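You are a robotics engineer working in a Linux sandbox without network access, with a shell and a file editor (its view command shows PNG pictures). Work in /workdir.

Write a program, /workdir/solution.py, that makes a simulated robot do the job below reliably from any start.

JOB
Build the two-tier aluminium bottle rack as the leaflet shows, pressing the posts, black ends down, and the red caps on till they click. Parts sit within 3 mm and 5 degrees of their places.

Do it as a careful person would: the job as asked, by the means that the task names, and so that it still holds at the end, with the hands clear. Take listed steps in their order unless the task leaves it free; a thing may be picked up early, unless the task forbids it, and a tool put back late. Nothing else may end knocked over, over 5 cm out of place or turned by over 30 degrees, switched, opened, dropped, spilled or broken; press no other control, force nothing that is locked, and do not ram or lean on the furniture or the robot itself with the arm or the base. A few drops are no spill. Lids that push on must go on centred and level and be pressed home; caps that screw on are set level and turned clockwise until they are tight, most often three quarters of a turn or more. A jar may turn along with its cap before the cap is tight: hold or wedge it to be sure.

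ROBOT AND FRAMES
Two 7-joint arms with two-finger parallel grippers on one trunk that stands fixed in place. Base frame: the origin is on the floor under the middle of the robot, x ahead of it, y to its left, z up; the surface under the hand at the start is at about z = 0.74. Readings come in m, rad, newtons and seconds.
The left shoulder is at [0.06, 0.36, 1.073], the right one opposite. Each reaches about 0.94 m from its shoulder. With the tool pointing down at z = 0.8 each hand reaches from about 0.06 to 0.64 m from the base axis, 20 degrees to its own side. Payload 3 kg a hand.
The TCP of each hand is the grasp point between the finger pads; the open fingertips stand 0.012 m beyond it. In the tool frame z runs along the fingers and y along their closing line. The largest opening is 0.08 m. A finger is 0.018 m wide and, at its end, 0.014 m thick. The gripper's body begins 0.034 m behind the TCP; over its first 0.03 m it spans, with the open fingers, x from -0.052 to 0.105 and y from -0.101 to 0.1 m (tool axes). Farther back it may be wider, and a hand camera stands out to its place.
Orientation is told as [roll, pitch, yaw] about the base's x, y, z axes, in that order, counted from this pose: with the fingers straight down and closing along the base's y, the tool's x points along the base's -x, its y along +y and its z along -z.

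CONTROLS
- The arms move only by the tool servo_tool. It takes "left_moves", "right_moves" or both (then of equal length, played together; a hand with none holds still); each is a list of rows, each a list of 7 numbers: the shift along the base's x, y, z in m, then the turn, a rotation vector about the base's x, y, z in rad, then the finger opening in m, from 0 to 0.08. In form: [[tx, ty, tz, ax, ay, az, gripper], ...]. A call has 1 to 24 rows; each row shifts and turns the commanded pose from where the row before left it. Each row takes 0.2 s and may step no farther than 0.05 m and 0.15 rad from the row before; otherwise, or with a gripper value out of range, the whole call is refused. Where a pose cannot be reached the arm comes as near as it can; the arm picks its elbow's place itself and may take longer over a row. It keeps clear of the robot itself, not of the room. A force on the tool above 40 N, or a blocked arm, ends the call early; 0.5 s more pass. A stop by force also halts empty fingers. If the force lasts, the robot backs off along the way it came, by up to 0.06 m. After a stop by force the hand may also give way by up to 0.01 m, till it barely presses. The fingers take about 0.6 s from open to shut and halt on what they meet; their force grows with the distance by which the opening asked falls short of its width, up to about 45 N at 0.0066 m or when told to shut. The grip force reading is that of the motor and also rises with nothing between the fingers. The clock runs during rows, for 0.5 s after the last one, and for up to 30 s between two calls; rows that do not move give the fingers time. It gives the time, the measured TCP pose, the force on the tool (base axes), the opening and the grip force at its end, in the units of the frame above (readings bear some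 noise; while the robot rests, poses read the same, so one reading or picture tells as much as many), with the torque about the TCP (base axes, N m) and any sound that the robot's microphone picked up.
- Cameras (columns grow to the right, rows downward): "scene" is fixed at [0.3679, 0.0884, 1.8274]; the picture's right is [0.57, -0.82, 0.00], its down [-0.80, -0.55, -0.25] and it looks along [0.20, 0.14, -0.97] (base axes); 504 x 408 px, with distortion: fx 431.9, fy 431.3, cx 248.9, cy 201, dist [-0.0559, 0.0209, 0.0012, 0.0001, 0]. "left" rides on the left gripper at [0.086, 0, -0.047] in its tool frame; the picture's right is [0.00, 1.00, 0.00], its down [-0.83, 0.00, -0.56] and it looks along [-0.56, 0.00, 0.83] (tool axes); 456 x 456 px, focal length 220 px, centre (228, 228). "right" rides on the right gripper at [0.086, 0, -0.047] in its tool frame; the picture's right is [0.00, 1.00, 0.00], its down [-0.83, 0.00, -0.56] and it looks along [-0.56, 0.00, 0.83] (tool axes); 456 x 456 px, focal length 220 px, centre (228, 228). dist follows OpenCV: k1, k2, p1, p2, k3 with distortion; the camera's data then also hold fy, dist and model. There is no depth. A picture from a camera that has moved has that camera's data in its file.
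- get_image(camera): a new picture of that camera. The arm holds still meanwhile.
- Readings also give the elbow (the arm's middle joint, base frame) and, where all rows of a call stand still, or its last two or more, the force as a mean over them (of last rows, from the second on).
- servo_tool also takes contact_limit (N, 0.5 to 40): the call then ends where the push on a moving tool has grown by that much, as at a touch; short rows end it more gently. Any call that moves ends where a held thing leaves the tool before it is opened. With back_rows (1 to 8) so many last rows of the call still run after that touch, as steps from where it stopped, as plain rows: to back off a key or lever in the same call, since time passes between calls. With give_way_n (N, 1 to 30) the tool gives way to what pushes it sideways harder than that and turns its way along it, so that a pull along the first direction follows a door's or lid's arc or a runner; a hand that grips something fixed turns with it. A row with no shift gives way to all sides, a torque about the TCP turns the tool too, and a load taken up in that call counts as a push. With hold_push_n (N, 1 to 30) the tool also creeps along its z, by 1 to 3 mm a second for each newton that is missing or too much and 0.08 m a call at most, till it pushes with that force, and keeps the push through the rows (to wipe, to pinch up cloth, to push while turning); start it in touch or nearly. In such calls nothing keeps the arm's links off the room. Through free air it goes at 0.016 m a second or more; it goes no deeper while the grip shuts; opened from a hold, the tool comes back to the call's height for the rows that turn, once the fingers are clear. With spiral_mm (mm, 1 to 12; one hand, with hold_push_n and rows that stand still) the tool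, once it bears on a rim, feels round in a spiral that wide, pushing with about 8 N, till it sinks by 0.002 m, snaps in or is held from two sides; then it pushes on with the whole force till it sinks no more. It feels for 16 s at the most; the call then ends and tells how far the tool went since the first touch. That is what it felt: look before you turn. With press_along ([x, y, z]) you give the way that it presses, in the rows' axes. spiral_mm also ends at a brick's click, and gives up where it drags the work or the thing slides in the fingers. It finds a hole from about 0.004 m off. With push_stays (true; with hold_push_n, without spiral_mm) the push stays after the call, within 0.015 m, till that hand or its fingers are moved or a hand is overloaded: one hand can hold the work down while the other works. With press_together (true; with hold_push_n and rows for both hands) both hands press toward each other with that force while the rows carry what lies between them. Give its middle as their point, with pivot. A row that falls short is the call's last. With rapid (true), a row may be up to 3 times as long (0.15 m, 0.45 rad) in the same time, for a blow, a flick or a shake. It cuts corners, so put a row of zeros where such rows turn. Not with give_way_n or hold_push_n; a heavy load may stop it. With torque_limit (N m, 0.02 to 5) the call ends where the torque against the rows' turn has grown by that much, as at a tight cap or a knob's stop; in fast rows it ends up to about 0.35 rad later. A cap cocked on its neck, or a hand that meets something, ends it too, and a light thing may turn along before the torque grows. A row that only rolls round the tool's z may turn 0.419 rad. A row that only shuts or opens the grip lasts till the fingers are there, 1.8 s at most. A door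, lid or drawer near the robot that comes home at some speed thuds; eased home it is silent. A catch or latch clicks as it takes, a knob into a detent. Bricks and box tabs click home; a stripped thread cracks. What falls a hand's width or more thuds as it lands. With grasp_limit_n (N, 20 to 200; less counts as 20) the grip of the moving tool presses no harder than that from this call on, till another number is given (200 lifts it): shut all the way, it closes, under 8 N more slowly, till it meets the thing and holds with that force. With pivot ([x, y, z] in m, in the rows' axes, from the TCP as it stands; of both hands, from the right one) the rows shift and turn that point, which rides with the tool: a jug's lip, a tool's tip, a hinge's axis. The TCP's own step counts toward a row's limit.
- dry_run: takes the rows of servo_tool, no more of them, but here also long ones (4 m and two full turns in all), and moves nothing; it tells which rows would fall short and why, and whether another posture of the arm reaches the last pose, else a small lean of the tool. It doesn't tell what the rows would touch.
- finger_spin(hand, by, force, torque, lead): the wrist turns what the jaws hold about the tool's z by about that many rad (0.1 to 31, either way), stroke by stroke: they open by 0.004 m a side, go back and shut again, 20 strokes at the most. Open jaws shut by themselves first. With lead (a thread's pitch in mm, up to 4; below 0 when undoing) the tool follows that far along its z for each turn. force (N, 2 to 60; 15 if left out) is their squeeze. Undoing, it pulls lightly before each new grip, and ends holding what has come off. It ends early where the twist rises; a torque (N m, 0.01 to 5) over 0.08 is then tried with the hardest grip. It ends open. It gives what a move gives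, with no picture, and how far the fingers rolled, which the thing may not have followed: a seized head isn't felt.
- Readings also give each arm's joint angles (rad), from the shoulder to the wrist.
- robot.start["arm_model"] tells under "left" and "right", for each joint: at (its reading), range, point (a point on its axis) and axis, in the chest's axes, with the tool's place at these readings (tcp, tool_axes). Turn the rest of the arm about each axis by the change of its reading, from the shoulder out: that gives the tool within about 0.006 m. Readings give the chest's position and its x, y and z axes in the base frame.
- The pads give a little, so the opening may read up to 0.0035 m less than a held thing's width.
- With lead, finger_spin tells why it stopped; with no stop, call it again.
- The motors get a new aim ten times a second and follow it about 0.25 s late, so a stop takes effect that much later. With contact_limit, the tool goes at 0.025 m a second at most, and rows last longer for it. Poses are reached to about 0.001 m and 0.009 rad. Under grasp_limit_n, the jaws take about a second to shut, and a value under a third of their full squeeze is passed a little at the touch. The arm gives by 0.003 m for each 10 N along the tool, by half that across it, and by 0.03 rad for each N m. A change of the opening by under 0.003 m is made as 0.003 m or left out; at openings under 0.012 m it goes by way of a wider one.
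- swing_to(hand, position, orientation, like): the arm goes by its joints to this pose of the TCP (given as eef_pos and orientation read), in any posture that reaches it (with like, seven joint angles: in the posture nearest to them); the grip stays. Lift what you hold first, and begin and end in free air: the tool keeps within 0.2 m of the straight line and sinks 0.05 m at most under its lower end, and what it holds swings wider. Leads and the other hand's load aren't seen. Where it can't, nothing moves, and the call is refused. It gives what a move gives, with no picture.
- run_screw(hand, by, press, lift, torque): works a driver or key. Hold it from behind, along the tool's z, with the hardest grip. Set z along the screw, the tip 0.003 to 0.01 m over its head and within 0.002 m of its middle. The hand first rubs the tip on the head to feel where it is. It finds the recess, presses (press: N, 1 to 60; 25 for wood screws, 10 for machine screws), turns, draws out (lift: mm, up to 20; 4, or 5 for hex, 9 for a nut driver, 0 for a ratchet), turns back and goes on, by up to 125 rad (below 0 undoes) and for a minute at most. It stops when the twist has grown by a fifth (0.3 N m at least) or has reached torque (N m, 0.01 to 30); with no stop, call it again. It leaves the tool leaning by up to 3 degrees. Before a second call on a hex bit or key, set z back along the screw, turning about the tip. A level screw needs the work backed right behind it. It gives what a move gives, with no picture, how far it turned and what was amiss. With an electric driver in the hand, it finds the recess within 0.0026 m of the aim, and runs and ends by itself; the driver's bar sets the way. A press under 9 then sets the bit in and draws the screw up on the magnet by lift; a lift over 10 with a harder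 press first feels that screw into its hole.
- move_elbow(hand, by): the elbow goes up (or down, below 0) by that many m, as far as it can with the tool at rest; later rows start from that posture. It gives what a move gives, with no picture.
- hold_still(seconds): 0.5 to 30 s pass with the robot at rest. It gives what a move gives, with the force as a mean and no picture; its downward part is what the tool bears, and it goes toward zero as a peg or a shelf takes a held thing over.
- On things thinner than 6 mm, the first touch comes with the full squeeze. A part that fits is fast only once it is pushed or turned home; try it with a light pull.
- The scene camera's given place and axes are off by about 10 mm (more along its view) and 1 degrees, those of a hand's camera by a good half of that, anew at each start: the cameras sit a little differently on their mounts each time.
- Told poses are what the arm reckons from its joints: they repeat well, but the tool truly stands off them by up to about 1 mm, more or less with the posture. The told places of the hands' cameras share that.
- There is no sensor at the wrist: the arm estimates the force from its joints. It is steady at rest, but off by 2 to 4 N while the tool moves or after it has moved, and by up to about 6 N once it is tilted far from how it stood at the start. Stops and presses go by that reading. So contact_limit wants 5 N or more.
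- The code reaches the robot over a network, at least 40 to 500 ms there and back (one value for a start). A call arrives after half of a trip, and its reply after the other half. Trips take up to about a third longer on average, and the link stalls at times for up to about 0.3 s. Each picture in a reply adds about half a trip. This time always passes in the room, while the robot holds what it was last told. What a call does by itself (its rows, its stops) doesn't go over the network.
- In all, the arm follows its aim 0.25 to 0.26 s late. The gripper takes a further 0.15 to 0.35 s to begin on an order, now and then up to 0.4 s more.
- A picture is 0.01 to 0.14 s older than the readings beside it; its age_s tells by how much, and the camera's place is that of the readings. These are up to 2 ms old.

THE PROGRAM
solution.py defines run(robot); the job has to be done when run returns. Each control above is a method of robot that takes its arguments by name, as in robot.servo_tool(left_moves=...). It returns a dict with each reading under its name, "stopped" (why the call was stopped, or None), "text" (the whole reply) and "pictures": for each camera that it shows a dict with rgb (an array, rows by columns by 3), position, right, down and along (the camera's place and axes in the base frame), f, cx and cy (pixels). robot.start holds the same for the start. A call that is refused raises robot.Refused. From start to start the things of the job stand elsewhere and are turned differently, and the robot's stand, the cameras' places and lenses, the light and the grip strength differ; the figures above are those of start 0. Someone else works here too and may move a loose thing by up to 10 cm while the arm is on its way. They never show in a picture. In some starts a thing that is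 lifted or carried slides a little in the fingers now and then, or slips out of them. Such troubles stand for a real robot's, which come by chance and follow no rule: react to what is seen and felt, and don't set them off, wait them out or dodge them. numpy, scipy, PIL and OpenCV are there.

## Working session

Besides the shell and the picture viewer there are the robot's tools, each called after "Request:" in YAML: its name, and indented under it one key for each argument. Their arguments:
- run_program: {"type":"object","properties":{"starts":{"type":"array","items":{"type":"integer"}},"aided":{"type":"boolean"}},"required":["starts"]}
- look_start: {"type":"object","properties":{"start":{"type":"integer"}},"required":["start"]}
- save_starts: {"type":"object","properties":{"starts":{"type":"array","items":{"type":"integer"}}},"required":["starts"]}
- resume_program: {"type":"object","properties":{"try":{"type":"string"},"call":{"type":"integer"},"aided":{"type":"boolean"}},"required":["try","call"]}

Start 0 reads:
clock: 0.0
left_eef_pos: [0.5889, 0.2528, 0.9962]
left_orientation: [0.0, 0.0, 0.002]
left_ft_force: [0.0, 0.0, 0.0]
left_moment: [0.0, 0.0, 0.0]
left_finger_gap: 0.08
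left_finger_force: 0.0
left_joint angles: [0.105, 0.065, 0.096, 2.192, -0.009, 0.885, 0.208]
left_elbow: [0.161, 0.3411, 1.383]
right_eef_pos: [0.5145, -0.2073, 1.0893]
right_orientation: [0.002, 0.0, 0.002]
right_ft_force: [0.0, 0.0, 0.0]
right_moment: [0.0, 0.0, 0.0]
right_finger_gap: 0.08
right_finger_force: 0.0
right_joint angles: [0.192, -0.218, 0.126, 2.265, 0.031, 1.094, 0.298]
right_elbow: [0.0689, -0.348, 1.3988]
chest position: [0.0, -0.0001, 1.0729]
chest axes: [[1.0, 0.0004, 0.0], [-0.0004, 1.0, 0.0], [0.0, 0.0, 1.0]]
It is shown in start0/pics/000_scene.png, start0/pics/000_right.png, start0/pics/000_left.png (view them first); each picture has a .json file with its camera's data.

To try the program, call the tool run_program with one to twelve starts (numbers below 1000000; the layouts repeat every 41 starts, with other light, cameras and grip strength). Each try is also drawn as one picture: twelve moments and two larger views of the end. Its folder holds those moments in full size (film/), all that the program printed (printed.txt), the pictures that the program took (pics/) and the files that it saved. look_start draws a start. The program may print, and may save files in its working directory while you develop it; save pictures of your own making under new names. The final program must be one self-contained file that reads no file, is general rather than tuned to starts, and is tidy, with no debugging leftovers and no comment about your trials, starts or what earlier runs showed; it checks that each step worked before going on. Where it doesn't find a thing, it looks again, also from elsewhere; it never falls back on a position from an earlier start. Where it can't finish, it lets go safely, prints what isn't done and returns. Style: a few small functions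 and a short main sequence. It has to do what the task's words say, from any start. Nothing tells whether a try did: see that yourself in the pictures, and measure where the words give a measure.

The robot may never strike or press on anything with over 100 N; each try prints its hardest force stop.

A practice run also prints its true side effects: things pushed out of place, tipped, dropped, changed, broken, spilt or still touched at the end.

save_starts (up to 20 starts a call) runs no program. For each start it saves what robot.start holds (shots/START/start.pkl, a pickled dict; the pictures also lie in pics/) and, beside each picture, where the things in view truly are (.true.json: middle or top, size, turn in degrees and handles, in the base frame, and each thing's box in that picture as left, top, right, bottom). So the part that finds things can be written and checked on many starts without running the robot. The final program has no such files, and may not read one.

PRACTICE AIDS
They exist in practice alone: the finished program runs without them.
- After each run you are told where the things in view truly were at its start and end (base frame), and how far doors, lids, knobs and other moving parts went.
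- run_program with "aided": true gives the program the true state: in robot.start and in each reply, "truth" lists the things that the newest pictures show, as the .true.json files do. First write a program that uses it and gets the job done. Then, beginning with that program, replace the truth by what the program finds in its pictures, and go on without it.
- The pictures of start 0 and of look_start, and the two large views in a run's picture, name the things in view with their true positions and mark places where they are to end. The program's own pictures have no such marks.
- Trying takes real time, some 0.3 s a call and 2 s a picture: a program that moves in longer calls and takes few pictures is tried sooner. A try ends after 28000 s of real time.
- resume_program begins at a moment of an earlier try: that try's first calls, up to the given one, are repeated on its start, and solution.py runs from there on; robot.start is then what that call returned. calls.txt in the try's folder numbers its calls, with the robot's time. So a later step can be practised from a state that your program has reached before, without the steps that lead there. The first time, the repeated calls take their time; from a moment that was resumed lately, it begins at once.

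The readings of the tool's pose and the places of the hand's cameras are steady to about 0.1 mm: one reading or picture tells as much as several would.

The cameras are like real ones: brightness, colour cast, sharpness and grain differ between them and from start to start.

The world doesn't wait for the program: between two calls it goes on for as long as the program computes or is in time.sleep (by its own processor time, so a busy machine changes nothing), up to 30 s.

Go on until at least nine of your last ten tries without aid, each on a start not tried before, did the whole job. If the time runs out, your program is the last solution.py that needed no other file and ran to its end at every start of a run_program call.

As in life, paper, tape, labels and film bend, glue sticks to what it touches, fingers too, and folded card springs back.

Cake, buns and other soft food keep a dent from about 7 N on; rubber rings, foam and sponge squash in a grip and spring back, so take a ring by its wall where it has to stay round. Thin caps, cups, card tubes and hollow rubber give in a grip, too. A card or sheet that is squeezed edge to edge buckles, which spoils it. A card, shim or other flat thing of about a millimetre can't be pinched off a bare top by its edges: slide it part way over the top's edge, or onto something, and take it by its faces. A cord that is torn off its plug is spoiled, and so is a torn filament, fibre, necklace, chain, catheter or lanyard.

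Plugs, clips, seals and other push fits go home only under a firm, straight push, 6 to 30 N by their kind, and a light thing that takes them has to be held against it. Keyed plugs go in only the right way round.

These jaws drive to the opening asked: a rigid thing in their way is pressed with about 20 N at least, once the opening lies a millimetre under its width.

```bash
cd /workdir; ls -laR . | head -50; cat start0/pics/*.json; nproc; free -g; python3 -c "import cv2, scipy, numpy; print(cv2.__version__, scipy.__version__, numpy.__version__)"
```

```text
.:
total 16
drwxr-xr-x  4 agent agent 4096 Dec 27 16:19 .
drwxr-xr-x 22 root  root  4096 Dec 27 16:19 ..
drwxr-xr-x  2 agent agent 4096 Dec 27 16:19 pics
drwxr-xr-x  3 agent agent 4096 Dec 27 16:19 start0

./pics:
total 8
drwxr-xr-x 2 agent agent 4096 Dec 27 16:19 .
drwxr-xr-x 4 agent agent 4096 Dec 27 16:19 ..

./start0:
total 12
drwxr-xr-x 3 agent agent 4096 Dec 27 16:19 .
drwxr-xr-x 4 agent agent 4096 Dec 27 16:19 ..
drwxr-xr-x 2 agent agent 4096 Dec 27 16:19 pics

./start0/pics:
total 900
drwxr-xr-x 2 agent agent   4096 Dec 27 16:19 .
drwxr-xr-x 3 agent agent   4096 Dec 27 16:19 ..
-rw-r--r-- 1 agent agent    194 Jan  1  1970 000_left.json
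-rw-r--r-- 1 agent agent 323060 Jan  1  1970 000_left.png
-rw-r--r-- 1 agent agent    192 Jan  1  1970 000_right.json
-rw-r--r-- 1 agent agent 258280 Jan  1  1970 000_right.png
-rw-r--r-- 1 agent agent    275 Jan  1  1970 000_scene.json
-rw-r--r-- 1 agent agent 312460 Jan  1  1970 000_scene.png
{"position": [0.5035, 0.2523, 1.0432], "right": [-0.0011, 1.0, -0.0001], "down": [0.827, 0.0009, 0.5622], "along": [0.5622, 0.0005, -0.827], "f": 219.6, "cx": 228.0, "cy": 228.0, "age_s": 0.018}{"position": [0.4299, -0.2084, 1.137], "right": [-0.0018, 1.0, 0.0001], "down": [0.827, 0.0013, 0.5622], "along": [0.5622, 0.0011, -0.827], "f": 219.6, "cx": 228.0, "cy": 228.0, "age_s": 0.02}{"position": [0.3679, 0.0884, 1.8274], "right": [0.5654, -0.8248, 0.0], "down": [-0.7994, -0.548, -0.2464], "along": [0.2032, 0.1393, -0.9692], "f": 431.9, "cx": 248.9, "cy": 201.0, "fy": 431.3, "dist": [-0.0559, 0.0209, 0.0012, 0.0001, 0], "model": "radial", "age_s": 0.088}2
               total        used        free      shared  buff/cache   available
Mem:               3           0           3           0           0           3
Swap:              0           0           0
4.12.0 1.16.1 2.3.5
```

View /workdir/start0/pics/000_scene.png

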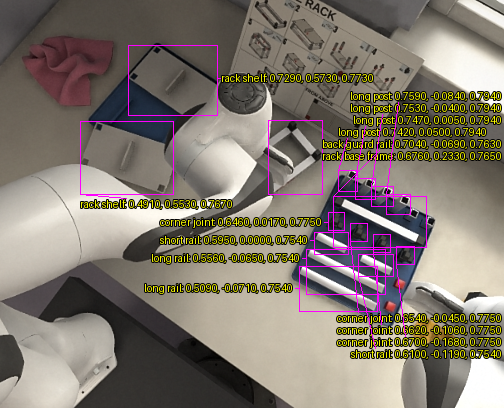

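View /workdir/start0/pics/000_right.png

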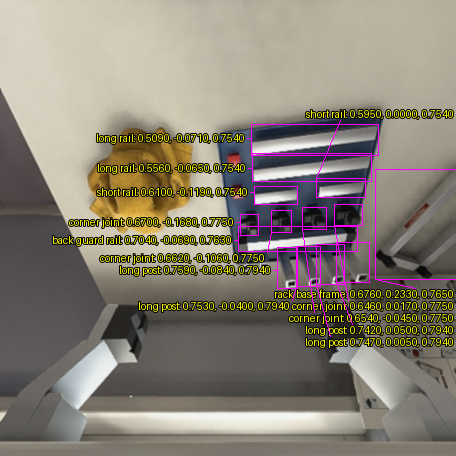

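View /workdir/start0/pics/000_left.png

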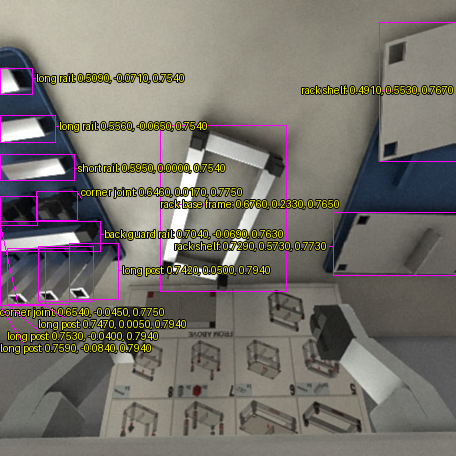

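Request:
save_starts:
  starts: [0,1,2,3,4,5,6,7,8,9,10,11,12,13,14,15,16,17,18,19]

```text
shots/0: start.pkl, pics/000_scene.true.json, pics/000_right.true.json, pics/000_left.true.json
shots/1: start.pkl, pics/000_scene.true.json, pics/000_right.true.json, pics/000_left.true.json
shots/2: start.pkl, pics/000_scene.true.json, pics/000_right.true.json, pics/000_left.true.json
shots/3: start.pkl, pics/000_scene.true.json, pics/000_right.true.json, pics/000_left.true.json
shots/4: start.pkl, pics/000_scene.true.json, pics/000_right.true.json, pics/000_left.true.json
shots/5: start.pkl, pics/000_scene.true.json, pics/000_right.true.json, pics/000_left.true.json
shots/6: start.pkl, pics/000_scene.true.json, pics/000_right.true.json, pics/000_left.true.json
shots/7: start.pkl, pics/000_scene.true.json, pics/000_right.true.json, pics/000_left.true.json
shots/8: start.pkl, pics/000_scene.true.json, pics/000_right.true.json, pics/000_left.true.json
shots/9: start.pkl, pics/000_scene.true.json, pics/000_right.true.json, pics/000_left.true.json
shots/10: start.pkl, pics/000_scene.true.json, pics/000_right.true.json, pics/000_left.true.json
shots/11: start.pkl, pics/000_scene.true.json, pics/000_right.true.json, pics/000_left.true.json
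shots/12: start.pkl, pics/000_scene.true.json, pics/000_right.true.json, pics/000_left.true.json
shots/13: start.pkl, pics/000_scene.true.json, pics/000_right.true.json, pics/000_left.true.json
shots/14: start.pkl, pics/000_scene.true.json, pics/000_right.true.json, pics/000_left.true.json
shots/15: start.pkl, pics/000_scene.true.json, pics/000_right.true.json, pics/000_left.true.json
shots/16: start.pkl, pics/000_scene.true.json, pics/000_right.true.json, pics/000_left.true.json
shots/17: start.pkl, pics/000_scene.true.json, pics/000_right.true.json, pics/000_left.true.json
shots/18: start.pkl, pics/000_scene.true.json, pics/000_right.true.json, pics/000_left.true.json
shots/19: start.pkl, pics/000_scene.true.json, pics/000_right.true.json, pics/000_left.true.json
```

Request:
look_start:
  start: 1

```text
clock: 0.0
left_eef_pos: [0.5759, 0.3307, 0.9922]
left_orientation: [0.0, 0.0, 0.0]
left_ft_force: [0.0, 0.0, 0.0]
left_moment: [0.0, 0.0, 0.0]
left_finger_gap: 0.0799
left_finger_force: 0.0
left_joint angles: [0.033, 0.007, 0.023, 2.279, 0.0, 0.855, 0.058]
left_elbow: [0.1452, 0.3551, 1.3878]
right_eef_pos: [0.521, -0.1772, 1.0715]
right_orientation: [0.0, 0.0, 0.0]
right_ft_force: [0.0, 0.0, 0.0]
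right_moment: [0.0, 0.0, 0.0]
right_finger_gap: 0.0799
right_finger_force: 0.1
right_joint angles: [0.272, -0.154, 0.101, 2.243, 0.017, 1.051, 0.363]
right_elbow: [0.0902, -0.3431, 1.3981]
chest position: [0.0001, -0.0001, 1.073]
chest axes: [[1.0, 0.0, 0.0], [0.0, 1.0, 0.0], [0.0, 0.0, 1.0]]
pictures: runs/002_start1/pics/000_scene.png, runs/002_start1/pics/000_right.png, runs/002_start1/pics/000_left.png
```

```bash
cd /workdir; ls -R shots/0; cat shots/0/pics/000_scene.true.json; echo; python3 -c "
import pickle
s=pickle.load(open('shots/0/start.pkl','rb'))
for k,v in s.items():
    if k!='pictures': print(k, ':', v)
print({k:list(v.keys()) for k,v in s['pictures'].items()})
"
```

```text
shots/0:
pics
start.pkl

shots/0/pics:
000_left.json
000_left.png
000_left.true.json
000_right.json
000_right.png
000_right.true.json
000_scene.json
000_scene.png
000_scene.true.json
{"time_s": 0.0, "things": [{"name": "rack base frame", "centre": [0.676, 0.233, 0.765], "size": [0.24, 0.12, 0.05], "yaw": -18.0, "tilt": 0, "foot_top_z": [0.74, 0.79], "box": [268, 120, 322, 194]}, {"name": "rack shelf", "centre": [0.491, 0.553, 0.767], "size": [0.244, 0.124, 0.03], "yaw": -76.0, "tilt": 8, "foot_top_z": [0.74, 0.795], "box": [80, 121, 173, 194]}, {"name": "rack shelf", "centre": [0.729, 0.573, 0.773], "size": [0.244, 0.124, 0.03], "yaw": -92.0, "tilt": 0, "foot_top_z": [0.758, 0.788], "box": [128, 45, 217, 115]}, {"name": "corner joint", "centre": [0.646, 0.017, 0.775], "size": [0.034, 0.034, 0.062], "yaw": -83.0, "tilt": 0, "foot_top_z": [0.744, 0.806], "box": [328, 212, 344, 230]}, {"name": "corner joint", "centre": [0.654, -0.045, 0.775], "size": [0.034, 0.034, 0.062], "yaw": -83.0, "tilt": 0, "foot_top_z": [0.744, 0.806], "box": [350, 223, 367, 241]}, {"name": "corner joint", "centre":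 [0.662, -0.106, 0.775], "size": [0.034, 0.034, 0.062], "yaw": -83.0, "tilt": 0, "foot_top_z": [0.744, 0.806], "box": [373, 234, 390, 252]}, {"name": "corner joint", "centre": [0.67, -0.168, 0.775], "size": [0.034, 0.034, 0.062], "yaw": -83.0, "tilt": 0, "foot_top_z": [0.744, 0.806], "box": [396, 246, 414, 264]}, {"name": "long rail", "centre": [0.556, -0.065, 0.754], "size": [0.199, 0.02, 0.02], "yaw": -83.0, "tilt": 0, "foot_top_z": [0.744, 0.764], "box": [306, 249, 385, 294]}, {"name": "short rail", "centre": [0.595, 0.0, 0.754], "size": [0.079, 0.02, 0.02], "yaw": -83.0, "tilt": 0, "foot_top_z": [0.744, 0.764], "box": [314, 232, 348, 254]}, {"name": "long rail", "centre": [0.509, -0.071, 0.754], "size": [0.199, 0.02, 0.02], "yaw": -83.0, "tilt": 0, "foot_top_z": [0.744, 0.764], "box": [299, 266, 377, 311]}, {"name": "short rail", "centre": [0.61, -0.119, 0.754], "size": [0.079, 0.02, 0.02], "yaw": -83.0, "tilt": 0, "foot_top_z": [0.744, 0.764], "box": [358, 254, 393, 276]}, {"name": "back guard rail", "centre": [0.704, -0.069, 0.763], "size": [0.24, 0.02, 0.038], "yaw": -83.0, "tilt": 0, "foot_top_z": [0.744, 0.782], "box": [333, 196, 426, 247]}, {"name": "long post", "centre": [0.742, 0.05, 0.794], "size": [0.02, 0.02, 0.1], "yaw": -83.0, "tilt": 0, "foot_top_z": [0.744, 0.844], "box": [338, 170, 357, 191]}, {"name": "long post", "centre": [0.747, 0.005, 0.794], "size": [0.02, 0.02, 0.1], "yaw": -83.0, "tilt": 0, "foot_top_z": [0.744, 0.844], "box": [355, 178, 375, 199]}, {"name": "long post", "centre": [0.753, -0.04, 0.794], "size": [0.02, 0.02, 0.1], "yaw": -83.0, "tilt": 0, "foot_top_z": [0.744, 0.844], "box": [371, 186, 393, 206]}, {"name": "long post", "centre": [0.759, -0.084, 0.794], "size": [0.02, 0.02, 0.1], "yaw": -83.0, "tilt": 0, "foot_top_z": [0.744, 0.844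], "box": [386, 194, 410, 214]}]}
stopped : None
text : clock: 0.0
left_eef_pos: [0.5889, 0.2528, 0.9962]
left_orientation: [0.0, 0.0, 0.002]
left_ft_force: [0.0, 0.0, 0.0]
left_moment: [0.0, 0.0, 0.0]
left_finger_gap: 0.08
left_finger_force: 0.0
left_joint angles: [0.105, 0.065, 0.096, 2.192, -0.009, 0.885, 0.208]
left_elbow: [0.161, 0.3411, 1.383]
right_eef_pos: [0.5145, -0.2073, 1.0893]
right_orientation: [0.002, 0.0, 0.002]
right_ft_force: [0.0, 0.0, 0.0]
right_moment: [0.0, 0.0, 0.0]
right_finger_gap: 0.08
right_finger_force: 0.0
right_joint angles: [0.192, -0.218, 0.126, 2.265, 0.031, 1.094, 0.298]
right_elbow: [0.0689, -0.348, 1.3988]
chest position: [0.0, -0.0001, 1.0729]
chest axes: [[1.0, 0.0004, 0.0], [-0.0004, 1.0, 0.0], [0.0, 0.0, 1.0]]
clock : 0.0
left_eef_pos : [0.5889, 0.2528, 0.9962]
left_orientation : [0.0, 0.0, 0.002]
left_ft_force : [0.0, 0.0, 0.0]
left_moment : [0.0, 0.0, 0.0]
left_finger_gap : 0.08
left_finger_force : 0.0
left_joint angles : [0.105, 0.065, 0.096, 2.192, -0.009, 0.885, 0.208]
left_elbow : [0.161, 0.3411, 1.383]
right_eef_pos : [0.5145, -0.2073, 1.0893]
right_orientation : [0.002, 0.0, 0.002]
right_ft_force : [0.0, 0.0, 0.0]
right_moment : [0.0, 0.0, 0.0]
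right_finger_gap : 0.08
right_finger_force : 0.0
right_joint angles : [0.192, -0.218, 0.126, 2.265, 0.031, 1.094, 0.298]
right_elbow : [0.0689, -0.348, 1.3988]
chest position : [0.0, -0.0001, 1.0729]
chest axes : [[1.0, 0.0004, 0.0], [-0.0004, 1.0, 0.0], [0.0, 0.0, 1.0]]
arm_model : {'left': {'at': [0.10542, 0.0651, 0.09582, 2.19301, -0.00838, 0.88418, 0.207], 'range': [[-2.86234, 2.86234], [-1.72788, 1.72788], [-2.86234, 2.86234], [0.10472, 3.03687], [-2.86234, 2.86234], [-0.57596, 3.12414], [-3.64774, 2.07694]], 'point': [[0.06, 0.36, 0.0], [0.06, 0.36, 0.0], [0.0804, 0.3578, 0.3153], [0.1611, 0.3414, 0.31], [0.5031, 0.2705, 0.1302], [0.5031, 0.2705, 0.1302], [0.5892, 0.2525, 0.0232]], 'axis': [[0.0, 0.0, -1.0], [0.1053, 0.9944, 0.0], [-0.0647, 0.0068, -0.9979], [0.1998, 0.9798, -0.0062], [-0.7568, 0.1584, 0.6342], [0.205, 0.9788, 0.0003], [0.0003, -0.0003, 1.0]], 'slides': [False, False, False, False, False, False, False], 'tcp': [0.5891, 0.2525, -0.0768], 'tool_axes': [[-1.0, -0.0006, 0.0003], [-0.0006, 1.0, 0.0003], [-0.0003, 0.0003, -1.0]]}, 'right': {'at': [0.19164, -0.21869, 0.12497, 2.26491, 0.03159, 1.09397, 0.29828], 'range': [[-2.86234, 2.86234], [-1.72788, 1.72788], [-2.86234, 2.86234], [0.10472, 3.03687], [-2.86234, 2.86234], [-0.57596, 3.12414], [-3.64774, 2.07694]], 'point': [[0.06, -0.36, 0.0], [0.06, -0.36, 0.0], [-0.0073, -0.3731, 0.3085], [0.0692, -0.3477, 0.3262], [0.4306, -0.2334, 0.2232], [0.4306, -0.2334, 0.2232], [0.5146, -0.2074, 0.1162]], 'axis': [[0.0, 0.0, 1.0], [-0.1905, 0.9817, 0.0], [-0.2129, -0.0413, 0.9762], [-0.3085, 0.9508, -0.027], [0.8488, 0.2623, -0.4591], [-0.2948, 0.9556, 0.001], [-0.0004, 0.0009, -1.0]], 'slides': [False, False, False, False, False, False, False], 'tcp': [0.5146, -0.2073, 0.0162], 'tool_axes': [[-1.0, -0.001, 0.0004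], [-0.001, 1.0, 0.0009], [-0.0004, 0.0009, -1.0]]}}
{'scene': ['position', 'right', 'down', 'along', 'f', 'cx', 'cy', 'fy', 'dist', 'model', 'age_s', 'rgb'], 'right': ['position', 'right', 'down', 'along', 'f', 'cx', 'cy', 'age_s', 'rgb'], 'left': ['position', 'right', 'down', 'along', 'f', 'cx', 'cy', 'age_s', 'rgb']}
```

```bash
cd /workdir; mkdir -p v; python3 -c "
import cv2,numpy as np
for n in ['scene']:
    im=cv2.imread(f'shots/0/pics/000_{n}.png'); cv2.imwrite(f'v/{n}.png',cv2.resize(im,None,fx=3,fy=3,interpolation=cv2.INTER_CUBIC))
ims=[cv2.imread(f'shots/{i}/pics/000_scene.png') for i in range(12)]
print([i.shape for i in ims])
cv2.imwrite('v/m.png',np.vstack([np.hstack([cv2.resize(x,(504,408)) for x in ims[r*4:r*4+4]]) for r in range(3)]))
"
```

```text
[(408, 504, 3), (408, 504, 3), (408, 504, 3), (408, 504, 3), (408, 504, 3), (408, 504, 3), (408, 504, 3), (408, 504, 3), (408, 504, 3), (408, 504, 3), (408, 504, 3), (408, 504, 3)]
```

View /workdir/v/scene.png

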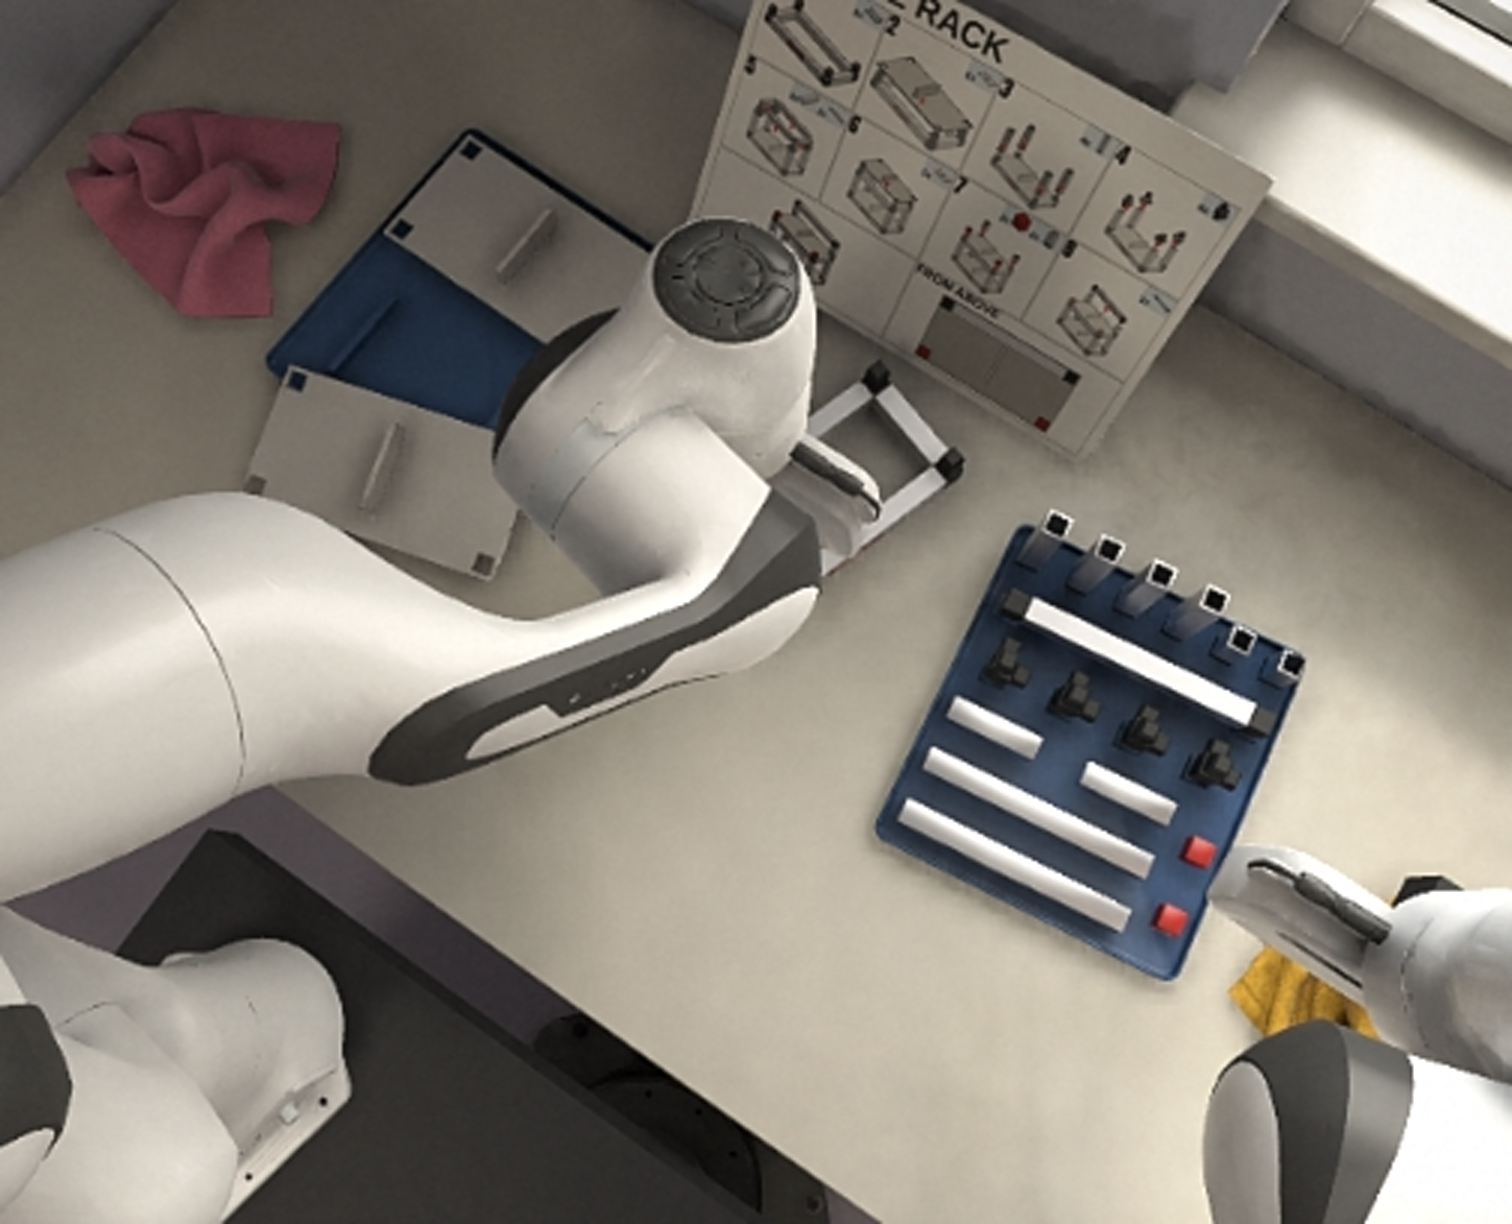

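View /workdir/v/m.png

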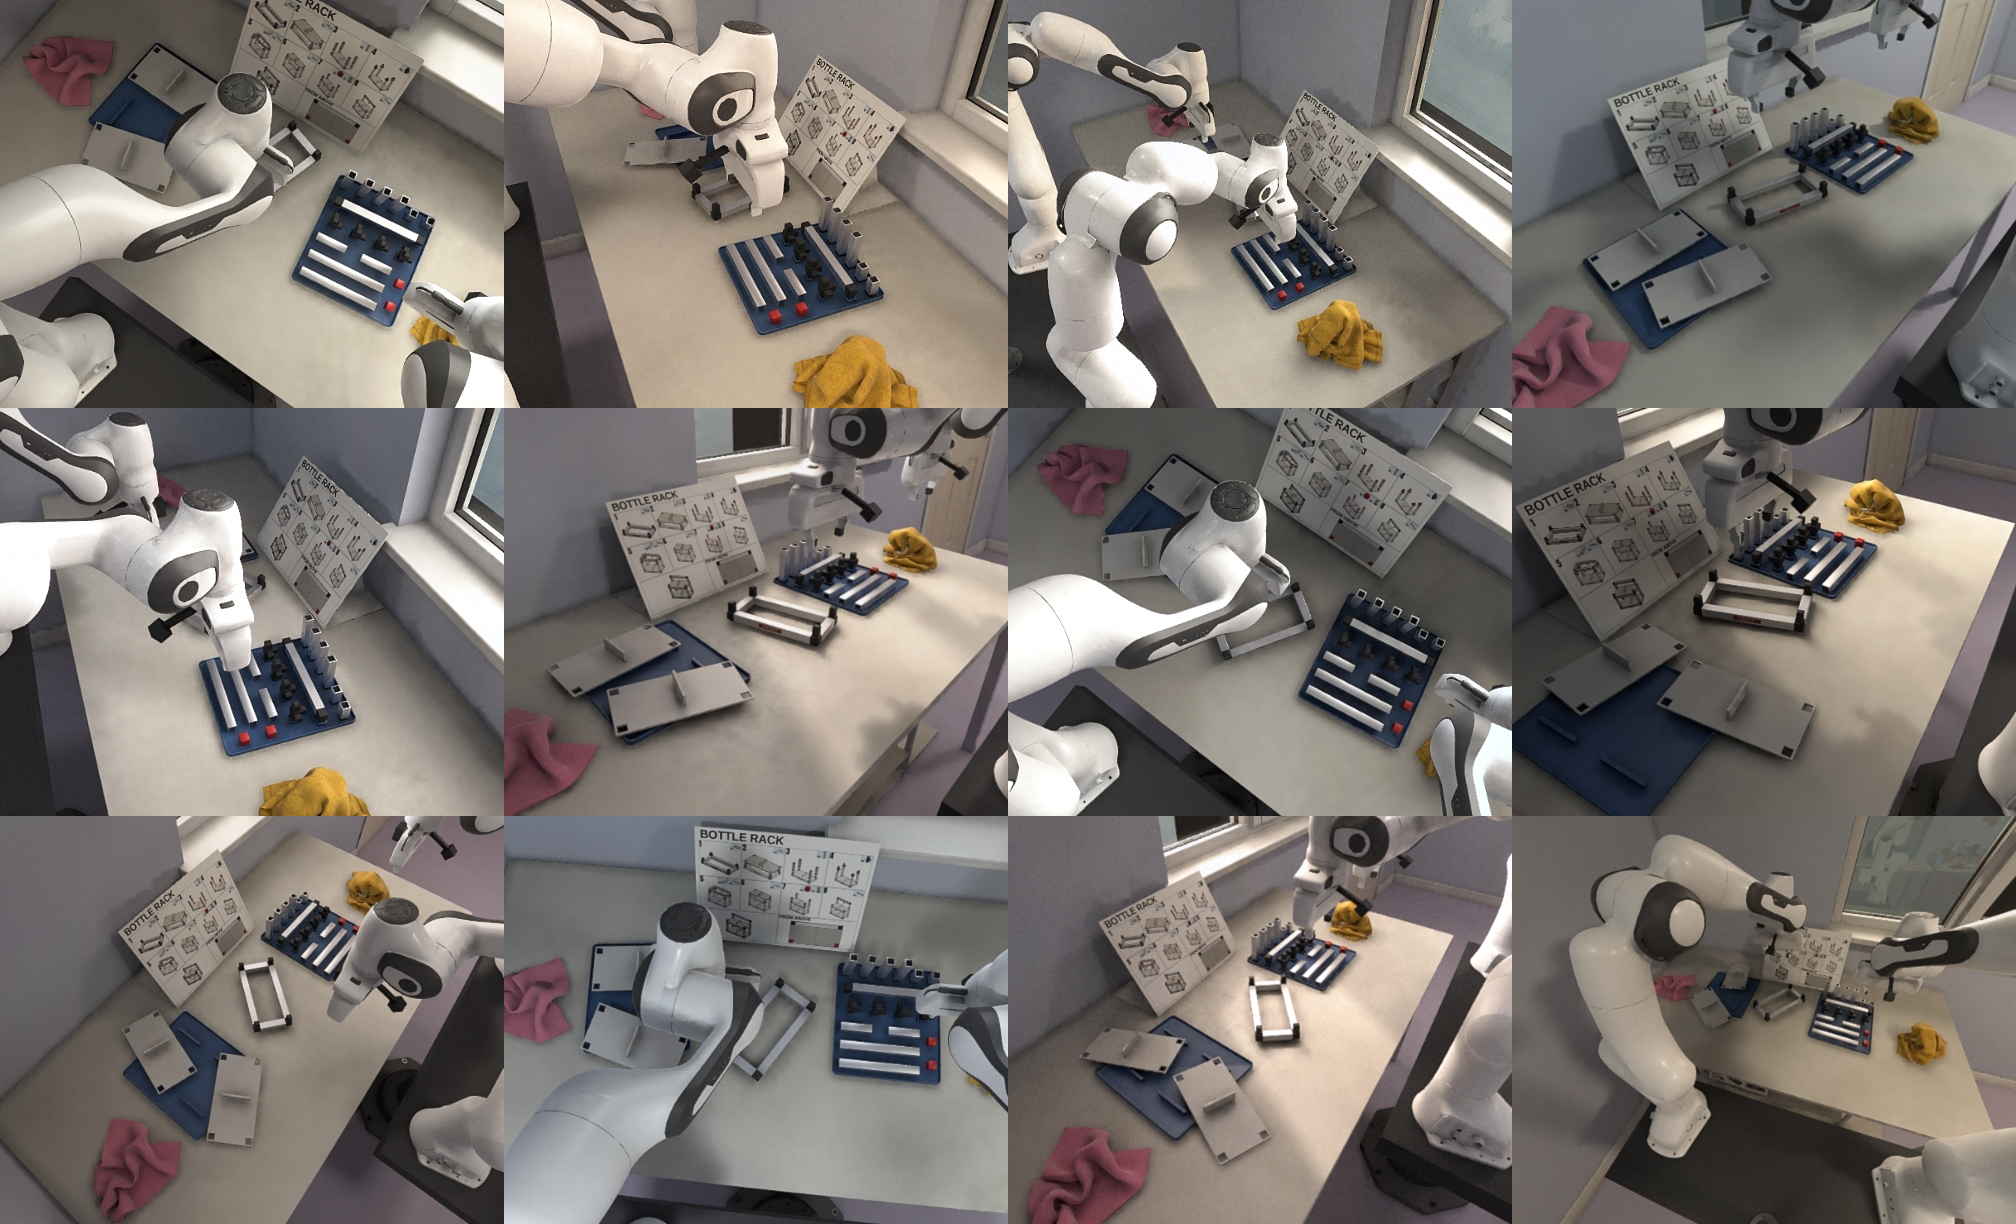

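Request:
save_starts:
  starts: [20,21,22,23,24,25,26,27,28,29,30,31,32,33,34,35,36,37,38,39]

```text
shots/20: start.pkl, pics/000_scene.true.json, pics/000_right.true.json, pics/000_left.true.json
shots/21: start.pkl, pics/000_scene.true.json, pics/000_right.true.json, pics/000_left.true.json
shots/22: start.pkl, pics/000_scene.true.json, pics/000_right.true.json, pics/000_left.true.json
shots/23: start.pkl, pics/000_scene.true.json, pics/000_right.true.json, pics/000_left.true.json
shots/24: start.pkl, pics/000_scene.true.json, pics/000_right.true.json, pics/000_left.true.json
shots/25: start.pkl, pics/000_scene.true.json, pics/000_right.true.json, pics/000_left.true.json
shots/26: start.pkl, pics/000_scene.true.json, pics/000_right.true.json, pics/000_left.true.json
shots/27: start.pkl, pics/000_scene.true.json, pics/000_right.true.json, pics/000_left.true.json
shots/28: start.pkl, pics/000_scene.true.json, pics/000_right.true.json, pics/000_left.true.json
shots/29: start.pkl, pics/000_scene.true.json, pics/000_right.true.json, pics/000_left.true.json
shots/30: start.pkl, pics/000_scene.true.json, pics/000_right.true.json, pics/000_left.true.json
shots/31: start.pkl, pics/000_scene.true.json, pics/000_right.true.json, pics/000_left.true.json
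shots/32: start.pkl, pics/000_scene.true.json, pics/000_right.true.json, pics/000_left.true.json
shots/33: start.pkl, pics/000_scene.true.json, pics/000_right.true.json, pics/000_left.true.json
shots/34: start.pkl, pics/000_scene.true.json, pics/000_right.true.json, pics/000_left.true.json
shots/35: start.pkl, pics/000_scene.true.json, pics/000_right.true.json, pics/000_left.true.json
shots/36: start.pkl, pics/000_scene.true.json, pics/000_right.true.json, pics/000_left.true.json
shots/37: start.pkl, pics/000_scene.true.json, pics/000_right.true.json, pics/000_left.true.json
shots/38: start.pkl, pics/000_scene.true.json, pics/000_right.true.json, pics/000_left.true.json
shots/39: start.pkl, pics/000_scene.true.json, pics/000_right.true.json, pics/000_left.true.json
```

```bash
cd /workdir; cat > tab.py <<'E'
import json,glob,pickle,sys
for i in range(41):
    T={}
    try: s=pickle.load(open(f'shots/{i}/start.pkl','rb'))
    except: continue
    for f in glob.glob(f'shots/{i}/pics/*.true.json'):
        for t in json.load(open(f))['things']:
            T[(t['name'],tuple(t['centre']))]=t
    def g(n): return [(t['centre'],t['yaw'],t['tilt']) for k,t in sorted(T.items()) if k[0]==n]
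    print(i,'base',g('rack base frame'),'sh',g('rack shelf'),'guard',g('back guard rail'))
    if i==0: print(set(k[0] for k in T))
    print('    L',s['left_eef_pos'],s['left_orientation'][2],'R',s['right_eef_pos'],'cam',s['pictures']['scene']['position'],s['pictures']['left']['f'],s['pictures']['right']['f'],s['chest position'], len(T))
E
python3 tab.py
```

```text
0 base [([0.676, 0.233, 0.765], -18.0, 0)] sh [([0.491, 0.553, 0.767], -76.0, 8), ([0.729, 0.573, 0.773], -92.0, 0)] guard [([0.704, -0.069, 0.763], -83.0, 0)]
{'rack shelf', 'rack base frame', 'back guard rail', 'long rail', 'long post', 'corner joint', 'short rail'}
    L [0.5889, 0.2528, 0.9962] 0.002 R [0.5145, -0.2073, 1.0893] cam [0.3679 0.0884 1.8274] 219.6 219.6 [0.0, -0.0001, 1.0729] 16
1 base [([0.691, 0.21, 0.765], -170.0, 0)] sh [([0.56, 0.477, 0.768], 157.0, 6), ([0.792, 0.492, 0.773], -89.0, 0)] guard [([0.765, -0.116, 0.763], -93.0, 0)]
    L [0.5759, 0.3307, 0.9922] 0.0 R [0.521, -0.1772, 1.0715] cam [ 0.2291 -0.8102  1.5902] 219.6 219.6 [0.0001, -0.0001, 1.073] 16
2 base [([0.711, 0.254, 0.765], -106.0, 0)] sh [([0.631, 0.545, 0.773], -90.0, 0), ([0.797, 0.567, 0.773], -98.0, 0)] guard [([0.756, -0.072, 0.763], -90.0, 0)]
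    L [0.5694, 0.3261, 1.0313] 0.0 R [0.5638, -0.1258, 0.9914] cam [ 0.0799 -0.966   1.9514] 219.6 219.6 [0.0001, -0.0001, 1.0731] 16
3 base [([0.651, 0.284, 0.765], -106.0, 0)] sh [([0.555, 0.602, 0.773], -106.0, 0), ([0.731, 0.631, 0.773], -92.0, 0)] guard [([0.714, -0.027, 0.763], -92.0, 0)]
    L [0.5834, 0.373, 1.084] 0.0 R [0.6115, -0.1116, 1.0777] cam [0.0807 0.906  1.4321] 219.6 219.6 [0.0, -0.0001, 1.0731] 16
4 base [([0.685, 0.273, 0.765], 29.0, 0)] sh [([0.61, 0.557, 0.773], -100.0, 0), ([0.779, 0.545, 0.773], -90.0, 0)] guard [([0.762, -0.068, 0.763], -95.0, 0)]
    L [0.5112, 0.2987, 1.0035] 0.0 R [0.5336, -0.1513, 1.0717] cam [ 0.3468 -0.7138  1.7146] 219.6 219.6 [0.0, -0.0001, 1.073] 16
5 base [([0.663, 0.277, 0.765], -165.0, 0)] sh [([0.598, 0.629, 0.773], -112.0, 0), ([0.79, 0.65, 0.773], -89.0, 0)] guard [([0.762, -0.009, 0.763], -87.0, 0)]
    L [0.5504, 0.2832, 0.9918] -0.002 R [0.5718, -0.1778, 0.9977] cam [0.0675 0.9629 1.2757] 219.6 219.6 [-0.0001, -0.0001, 1.0731] 16
6 base [([0.564, 0.212, 0.765], -34.0, 0)] sh [([0.532, 0.562, 0.771], 131.0, 8), ([0.737, 0.567, 0.773], -90.0, 0)] guard [([0.704, -0.068, 0.763], -82.0, 0)]
    L [0.5902, 0.2766, 1.0026] 0.0 R [0.6091, -0.244, 1.0049] cam [0.3729 0.0761 1.8483] 219.6 219.6 [0.0001, -0.0001, 1.0731] 16
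7 base [([0.643, 0.235, 0.765], -161.0, 0)] sh [([0.506, 0.489, 0.768], 9.0, 6), ([0.752, 0.532, 0.772], 84.0, 6)] guard [([0.727, -0.015, 0.763], -90.0, 0)]
    L [0.5851, 0.3186, 1.0015] 0.0 R [0.6532, -0.1164, 1.0905] cam [0.1888 0.9118 1.3912] 219.6 219.6 [0.0001, -0.0002, 1.0729] 16
8 base [([0.691, 0.294, 0.765], 140.0, 0)] sh [([0.556, 0.611, 0.768], 120.0, 6), ([0.828, 0.637, 0.77], 162.0, 3)] guard [([0.766, -0.024, 0.763], -91.0, 0)]
    L [0.4441, 0.307, 1.0155] 0.0 R [0.5352, -0.127, 1.0849] cam [0.3934 0.7754 1.7171] 219.6 219.6 [0.0, 0.0001, 1.073] 16
9 base [([0.601, 0.137, 0.765], 148.0, 0)] sh [([0.529, 0.465, 0.772], -104.0, 9), ([0.73, 0.487, 0.773], -83.0, 0)] guard [([0.727, -0.165, 0.763], -90.0, 0)]
    L [0.5922, 0.2662, 1.0273] 0.0 R [0.5943, -0.221, 1.0322] cam [0.3177 0.1404 1.8371] 219.6 219.6 [-0.0001, -0.0001, 1.073] 16
10 base [([0.573, 0.283, 0.765], 130.0, 0)] sh [([0.493, 0.632, 0.767], 155.0, 5), ([0.787, 0.624, 0.771], 20.0, 5)] guard [([0.708, -0.02, 0.763], -91.0, 0)]
    L [0.4639, 0.2726, 1.055] 0.002 R [0.4787, -0.0785, 1.0468] cam [0.1611 0.9689 1.4556] 219.6 219.6 [-0.0001, -0.0, 1.0729] 16
11 base [([0.653, 0.176, 0.765], 142.0, 0)] sh [([0.515, 0.494, 0.77], 51.0, 7), ([0.796, 0.463, 0.768], 11.0, 4)] guard [([0.71, -0.144, 0.763], -94.0, 0)]
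    L [0.6525, 0.2007, 1.0361] 0.001 R [0.5738, -0.2041, 0.9954] cam [-0.08    0.0271  1.5006] 219.6 219.6 [0.0001, -0.0001, 1.0731] 16
12 base [([0.688, 0.317, 0.765], 147.0, 0)] sh [([0.553, 0.637, 0.769], -40.0, 6), ([0.785, 0.601, 0.773], -86.0, 0)] guard [([0.752, -0.021, 0.763], -92.0, 0)]
    L [0.5456, 0.4141, 1.0212] 0.002 R [0.5501, -0.12, 0.9913] cam [0.4431 0.4002 1.8641] 219.6 219.6 [-0.0, 0.0001, 1.073] 16
13 base [([0.661, 0.286, 0.765], -125.0, 0)] sh [([0.509, 0.646, 0.767], -11.0, 0), ([0.728, 0.613, 0.773], -97.0, 0)] guard [([0.712, -0.015, 0.763], -85.0, 0)]
    L [0.5354, 0.314, 1.0075] -0.001 R [0.5877, -0.1619, 1.0134] cam [0.3631 0.0537 1.8199] 219.6 219.6 [0.0001, -0.0002, 1.073] 16
14 base [([0.553, 0.143, 0.765], -5.0, 0)] sh [([0.504, 0.436, 0.768], -44.0, 6), ([0.729, 0.487, 0.773], -83.0, 0)] guard [([0.71, -0.121, 0.763], -85.0, 0)]
    L [0.6075, 0.2963, 1.0802] 0.0 R [0.5855, -0.2362, 1.0647] cam [0.3461 0.0904 1.8256] 219.6 219.6 [0.0001, 0.0001, 1.0731] 16
15 base [([0.61, 0.269, 0.765], 126.0, 0)] sh [([0.56, 0.636, 0.769], 22.0, 6), ([0.783, 0.6, 0.773], -90.0, 0)] guard [([0.76, -0.017, 0.763], -88.0, 0)]
    L [0.5769, 0.3583, 1.0861] 0.0 R [0.5839, -0.1325, 1.0079] cam [-0.0483 -1.3096  2.251 ] 219.6 219.6 [-0.0001, -0.0001, 1.0731] 16
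16 base [([0.561, 0.196, 0.765], -27.0, 0)] sh [([0.495, 0.458, 0.767], -102.0, 9), ([0.731, 0.537, 0.773], -91.0, 0)] guard [([0.713, -0.075, 0.763], -89.0, 0)]
    L [0.4594, 0.2777, 1.0952] 0.002 R [0.6134, -0.2036, 0.9938] cam [0.2501 0.311  1.7956] 219.6 219.6 [-0.0, 0.0001, 1.0728] 16
17 base [([0.637, 0.22, 0.765], -112.0, 0)] sh [([0.499, 0.489, 0.768], 161.0, 6), ([0.73, 0.539, 0.773], -86.0, 0)] guard [([0.721, -0.123, 0.763], -88.0, 0)]
    L [0.5406, 0.2993, 1.0919] 0.002 R [0.6478, -0.1825, 1.0432] cam [0.3311 0.1205 1.8354] 219.6 219.6 [-0.0001, 0.0001, 1.073] 16
18 base [([0.568, 0.265, 0.765], 4.0, 0)] sh [([0.512, 0.602, 0.768], -84.0, 10), ([0.733, 0.577, 0.773], -92.0, 0)] guard [([0.691, -0.067, 0.763], -82.0, 0)]
    L [0.5458, 0.3023, 1.0601] 0.0 R [0.582, -0.1762, 0.9979] cam [-0.0355 -0.2648  1.4259] 219.6 219.6 [0.0002, -0.0001, 1.0728] 16
19 base [([0.615, 0.243, 0.765], -105.0, 0)] sh [([0.565, 0.594, 0.773], -76.0, 0), ([0.736, 0.539, 0.773], -91.0, 0)] guard [([0.717, -0.055, 0.763], -81.0, 0)]
    L [0.4879, 0.2877, 1.0811] 0.0 R [0.5128, -0.1466, 1.0803] cam [0.08   0.8613 1.4322] 219.6 219.6 [-0.0002, 0.0, 1.073] 16
20 base [([0.699, 0.139, 0.765], 18.0, 0)] sh [([0.548, 0.444, 0.769], -23.0, 6), ([0.796, 0.413, 0.773], 85.0, 6)] guard [([0.764, -0.115, 0.763], -89.0, 0)]
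    L [0.5011, 0.1901, 0.9918] 0.0 R [0.5679, -0.2356, 1.0037] cam [0.4634 0.2078 1.8227] 219.6 219.6 [0.0, -0.0001, 1.0731] 16
21 base [([0.632, 0.194, 0.765], 15.0, 0)] sh [([0.519, 0.461, 0.771], -50.0, 7), ([0.729, 0.445, 0.773], -90.0, 0)] guard [([0.706, -0.173, 0.763], -92.0, 0)]
    L [0.6384, 0.2616, 1.0743] 0.002 R [0.4883, -0.1707, 1.0676] cam [0.1267 0.7049 1.5294] 219.6 219.6 [0.0001, -0.0, 1.0732] 16
22 base [([0.596, 0.315, 0.765], 178.0, 0)] sh [([0.55, 0.656, 0.773], 112.0, 0), ([0.737, 0.627, 0.773], -92.0, 0)] guard [([0.713, -0.015, 0.763], -92.0, 0)]
    L [0.4555, 0.3144, 1.0645] 0.0 R [0.5902, -0.169, 1.0617] cam [0.3777 0.3945 1.8595] 219.6 219.6 [-0.0, -0.0001, 1.073] 16
23 base [([0.554, 0.187, 0.765], 82.0, 0)] sh [([0.503, 0.563, 0.767], -98.0, 9), ([0.729, 0.551, 0.773], 99.0, 0)] guard [([0.722, -0.11, 0.763], -83.0, 0)]
    L [0.5818, 0.2498, 1.0645] 0.0 R [0.4977, -0.2076, 1.0888] cam [0.1243 0.4179 2.1422] 219.6 219.6 [0.0001, 0.0002, 1.073] 16
24 base [([0.676, 0.233, 0.765], -172.0, 0)] sh [([0.484, 0.547, 0.767], -70.0, 6), ([0.806, 0.542, 0.767], 177.0, 6)] guard [([0.703, -0.063, 0.763], -90.0, 0)]
    L [0.5599, 0.2611, 1.0591] 0.0 R [0.6221, -0.2577, 1.0052] cam [ 0.3253 -0.0157  1.8404] 219.6 219.6 [-0.0, 0.0, 1.0731] 16
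25 base [([0.7, 0.201, 0.765], 166.0, 0)] sh [([0.627, 0.539, 0.773], 89.0, 0), ([0.779, 0.557, 0.773], 85.0, 0)] guard [([0.766, -0.068, 0.763], -85.0, 0)]
    L [0.5642, 0.2525, 1.0649] 0.0 R [0.6534, -0.2455, 1.0923] cam [ 0.1812 -0.2553  1.5742] 219.6 219.6 [0.0001, -0.0, 1.0732] 16
26 base [([0.68, 0.167, 0.765], 68.0, 0)] sh [([0.537, 0.435, 0.767], 1.0, 5), ([0.858, 0.523, 0.768], -74.0, 9)] guard [([0.77, -0.159, 0.763], -90.0, 0)]
    L [0.5899, 0.2431, 0.9993] 0.0 R [0.4882, -0.2663, 1.0326] cam [ 0.0212 -1.1487  1.7461] 219.6 219.6 [-0.0001, 0.0, 1.0728] 16
27 base [([0.582, 0.127, 0.765], -137.0, 0)] sh [([0.491, 0.392, 0.767], 21.0, 5), ([0.747, 0.4, 0.773], 85.0, 0)] guard [([0.713, -0.169, 0.763], -86.0, 0)]
    L [0.5808, 0.1635, 1.0588] 0.002 R [0.4746, -0.2055, 1.0004] cam [0.071  0.608  1.4837] 219.6 219.6 [-0.0, -0.0, 1.0729] 16
28 base [([0.643, 0.175, 0.765], 29.0, 0)] sh [([0.498, 0.507, 0.767], 168.0, 5), ([0.745, 0.522, 0.773], -91.0, 0)] guard [([0.727, -0.108, 0.763], -86.0, 0)]
    L [0.5634, 0.2986, 1.0583] 0.0 R [0.6428, -0.2473, 1.0925] cam [ 0.2718 -0.5273  1.4073] 219.6 219.6 [0.0, -0.0002, 1.073] 16
29 base [([0.635, 0.328, 0.765], -105.0, 0)] sh [([0.549, 0.612, 0.767], -99.0, 9), ([0.78, 0.683, 0.773], -96.0, 0)] guard [([0.762, 0.037, 0.763], -89.0, 0)]
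    L [0.464, 0.3459, 1.0161] 0.0 R [0.5982, -0.121, 1.0755] cam [0.4183 0.8892 1.6525] 219.6 219.6 [-0.0001, 0.0, 1.0729] 16
30 base [([0.661, 0.229, 0.765], -179.0, 0)] sh [([0.557, 0.421, 0.769], -164.0, 6), ([0.802, 0.464, 0.772], 93.0, 3)] guard [([0.777, -0.115, 0.763], -90.0, 0)]
    L [0.5276, 0.3125, 1.068] 0.002 R [0.6388, -0.2708, 1.0271] cam [ 0.3961 -0.0396  1.769 ] 219.6 219.6 [-0.0002, 0.0001, 1.073] 16
31 base [([0.633, 0.301, 0.765], -88.0, 0)] sh [([0.561, 0.614, 0.769], 176.0, 6), ([0.856, 0.634, 0.77], -161.0, 6)] guard [([0.761, -0.057, 0.763], -88.0, 0)]
    L [0.5783, 0.3839, 1.0933] -0.002 R [0.6239, -0.111, 1.0421] cam [ 0.1586 -0.4706  1.1326] 219.6 219.6 [0.0002, -0.0002, 1.0733] 16
32 base [([0.662, 0.281, 0.765], -92.0, 0)] sh [([0.524, 0.563, 0.771], 118.0, 8), ([0.731, 0.642, 0.773], 86.0, 0)] guard [([0.727, -0.015, 0.763], -90.0, 0)]
    L [0.546, 0.284, 1.0358] 0.0 R [0.5997, -0.2102, 1.0181] cam [0.2251 0.9652 1.4605] 219.6 219.6 [-0.0, 0.0001, 1.0731] 16
33 base [([0.678, 0.18, 0.765], -160.0, 0)] sh [([0.519, 0.505, 0.77], 86.0, 11), ([0.742, 0.561, 0.772], 143.0, 3)] guard [([0.717, -0.126, 0.763], -90.0, 0)]
    L [0.4695, 0.2293, 1.0228] 0.0 R [0.6288, -0.2629, 1.0083] cam [0.3397 0.318  1.8218] 219.6 219.6 [0.0, -0.0, 1.073] 16
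34 base [([0.634, 0.248, 0.765], -109.0, 0)] sh [([0.531, 0.542, 0.771], -5.0, 3), ([0.736, 0.571, 0.773], -90.0, 0)] guard [([0.727, -0.065, 0.763], -90.0, 0)]
    L [0.4954, 0.2356, 1.0663] 0.002 R [0.6326, -0.1797, 1.0019] cam [0.3284 0.0771 1.8031] 219.6 219.6 [0.0001, 0.0, 1.0729] 16
35 base [([0.652, 0.129, 0.765], -94.0, 0)] sh [([0.569, 0.459, 0.77], 61.0, 7), ([0.854, 0.507, 0.77], -131.0, 7)] guard [([0.766, -0.167, 0.763], -92.0, 0)]
    L [0.5436, 0.1755, 1.0857] 0.002 R [0.5991, -0.322, 1.0558] cam [0.1341 0.6919 1.4846] 219.6 219.6 [-0.0001, 0.0001, 1.073] 16
36 base [([0.635, 0.214, 0.765], 32.0, 0)] sh [([0.486, 0.506, 0.768], 160.0, 5), ([0.78, 0.571, 0.772], 162.0, 7)] guard [([0.71, -0.119, 0.763], -87.0, 0)]
    L [0.5407, 0.2843, 1.0636] 0.0 R [0.5461, -0.2086, 1.0398] cam [0.2783 0.1413 1.798 ] 219.6 219.6 [0.0003, -0.0, 1.073] 16
37 base [([0.663, 0.217, 0.765], -70.0, 0)] sh [([0.503, 0.522, 0.768], 147.0, 5), ([0.828, 0.574, 0.768], -168.0, 6)] guard [([0.716, -0.077, 0.763], -91.0, 0)]
    L [0.5306, 0.2245, 1.084] 0.0 R [0.5997, -0.2178, 0.9951] cam [0.3263 0.8759 1.5571] 219.6 219.6 [0.0001, 0.0, 1.0732] 16
38 base [([0.71, 0.305, 0.765], 158.0, 0)] sh [([0.614, 0.646, 0.773], -79.0, 0), ([0.781, 0.638, 0.773], -85.0, 0)] guard [([0.768, -0.013, 0.763], -89.0, 0)]
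    L [0.4595, 0.3245, 0.999] -0.002 R [0.5376, -0.1061, 0.996] cam [0.3497 0.569  1.7909] 219.6 219.6 [-0.0001, 0.0001, 1.0731] 16
39 base [([0.572, 0.177, 0.765], -160.0, 0)] sh [([0.53, 0.483, 0.77], 15.0, 7), ([0.738, 0.53, 0.773], -88.0, 0)] guard [([0.705, -0.126, 0.763], -92.0, 0)]
    L [0.5687, 0.2256, 1.0973] 0.0 R [0.5055, -0.2584, 1.0131] cam [0.1191 0.7619 1.5297] 219.6 219.6 [-0.0001, -0.0, 1.0728] 16
```

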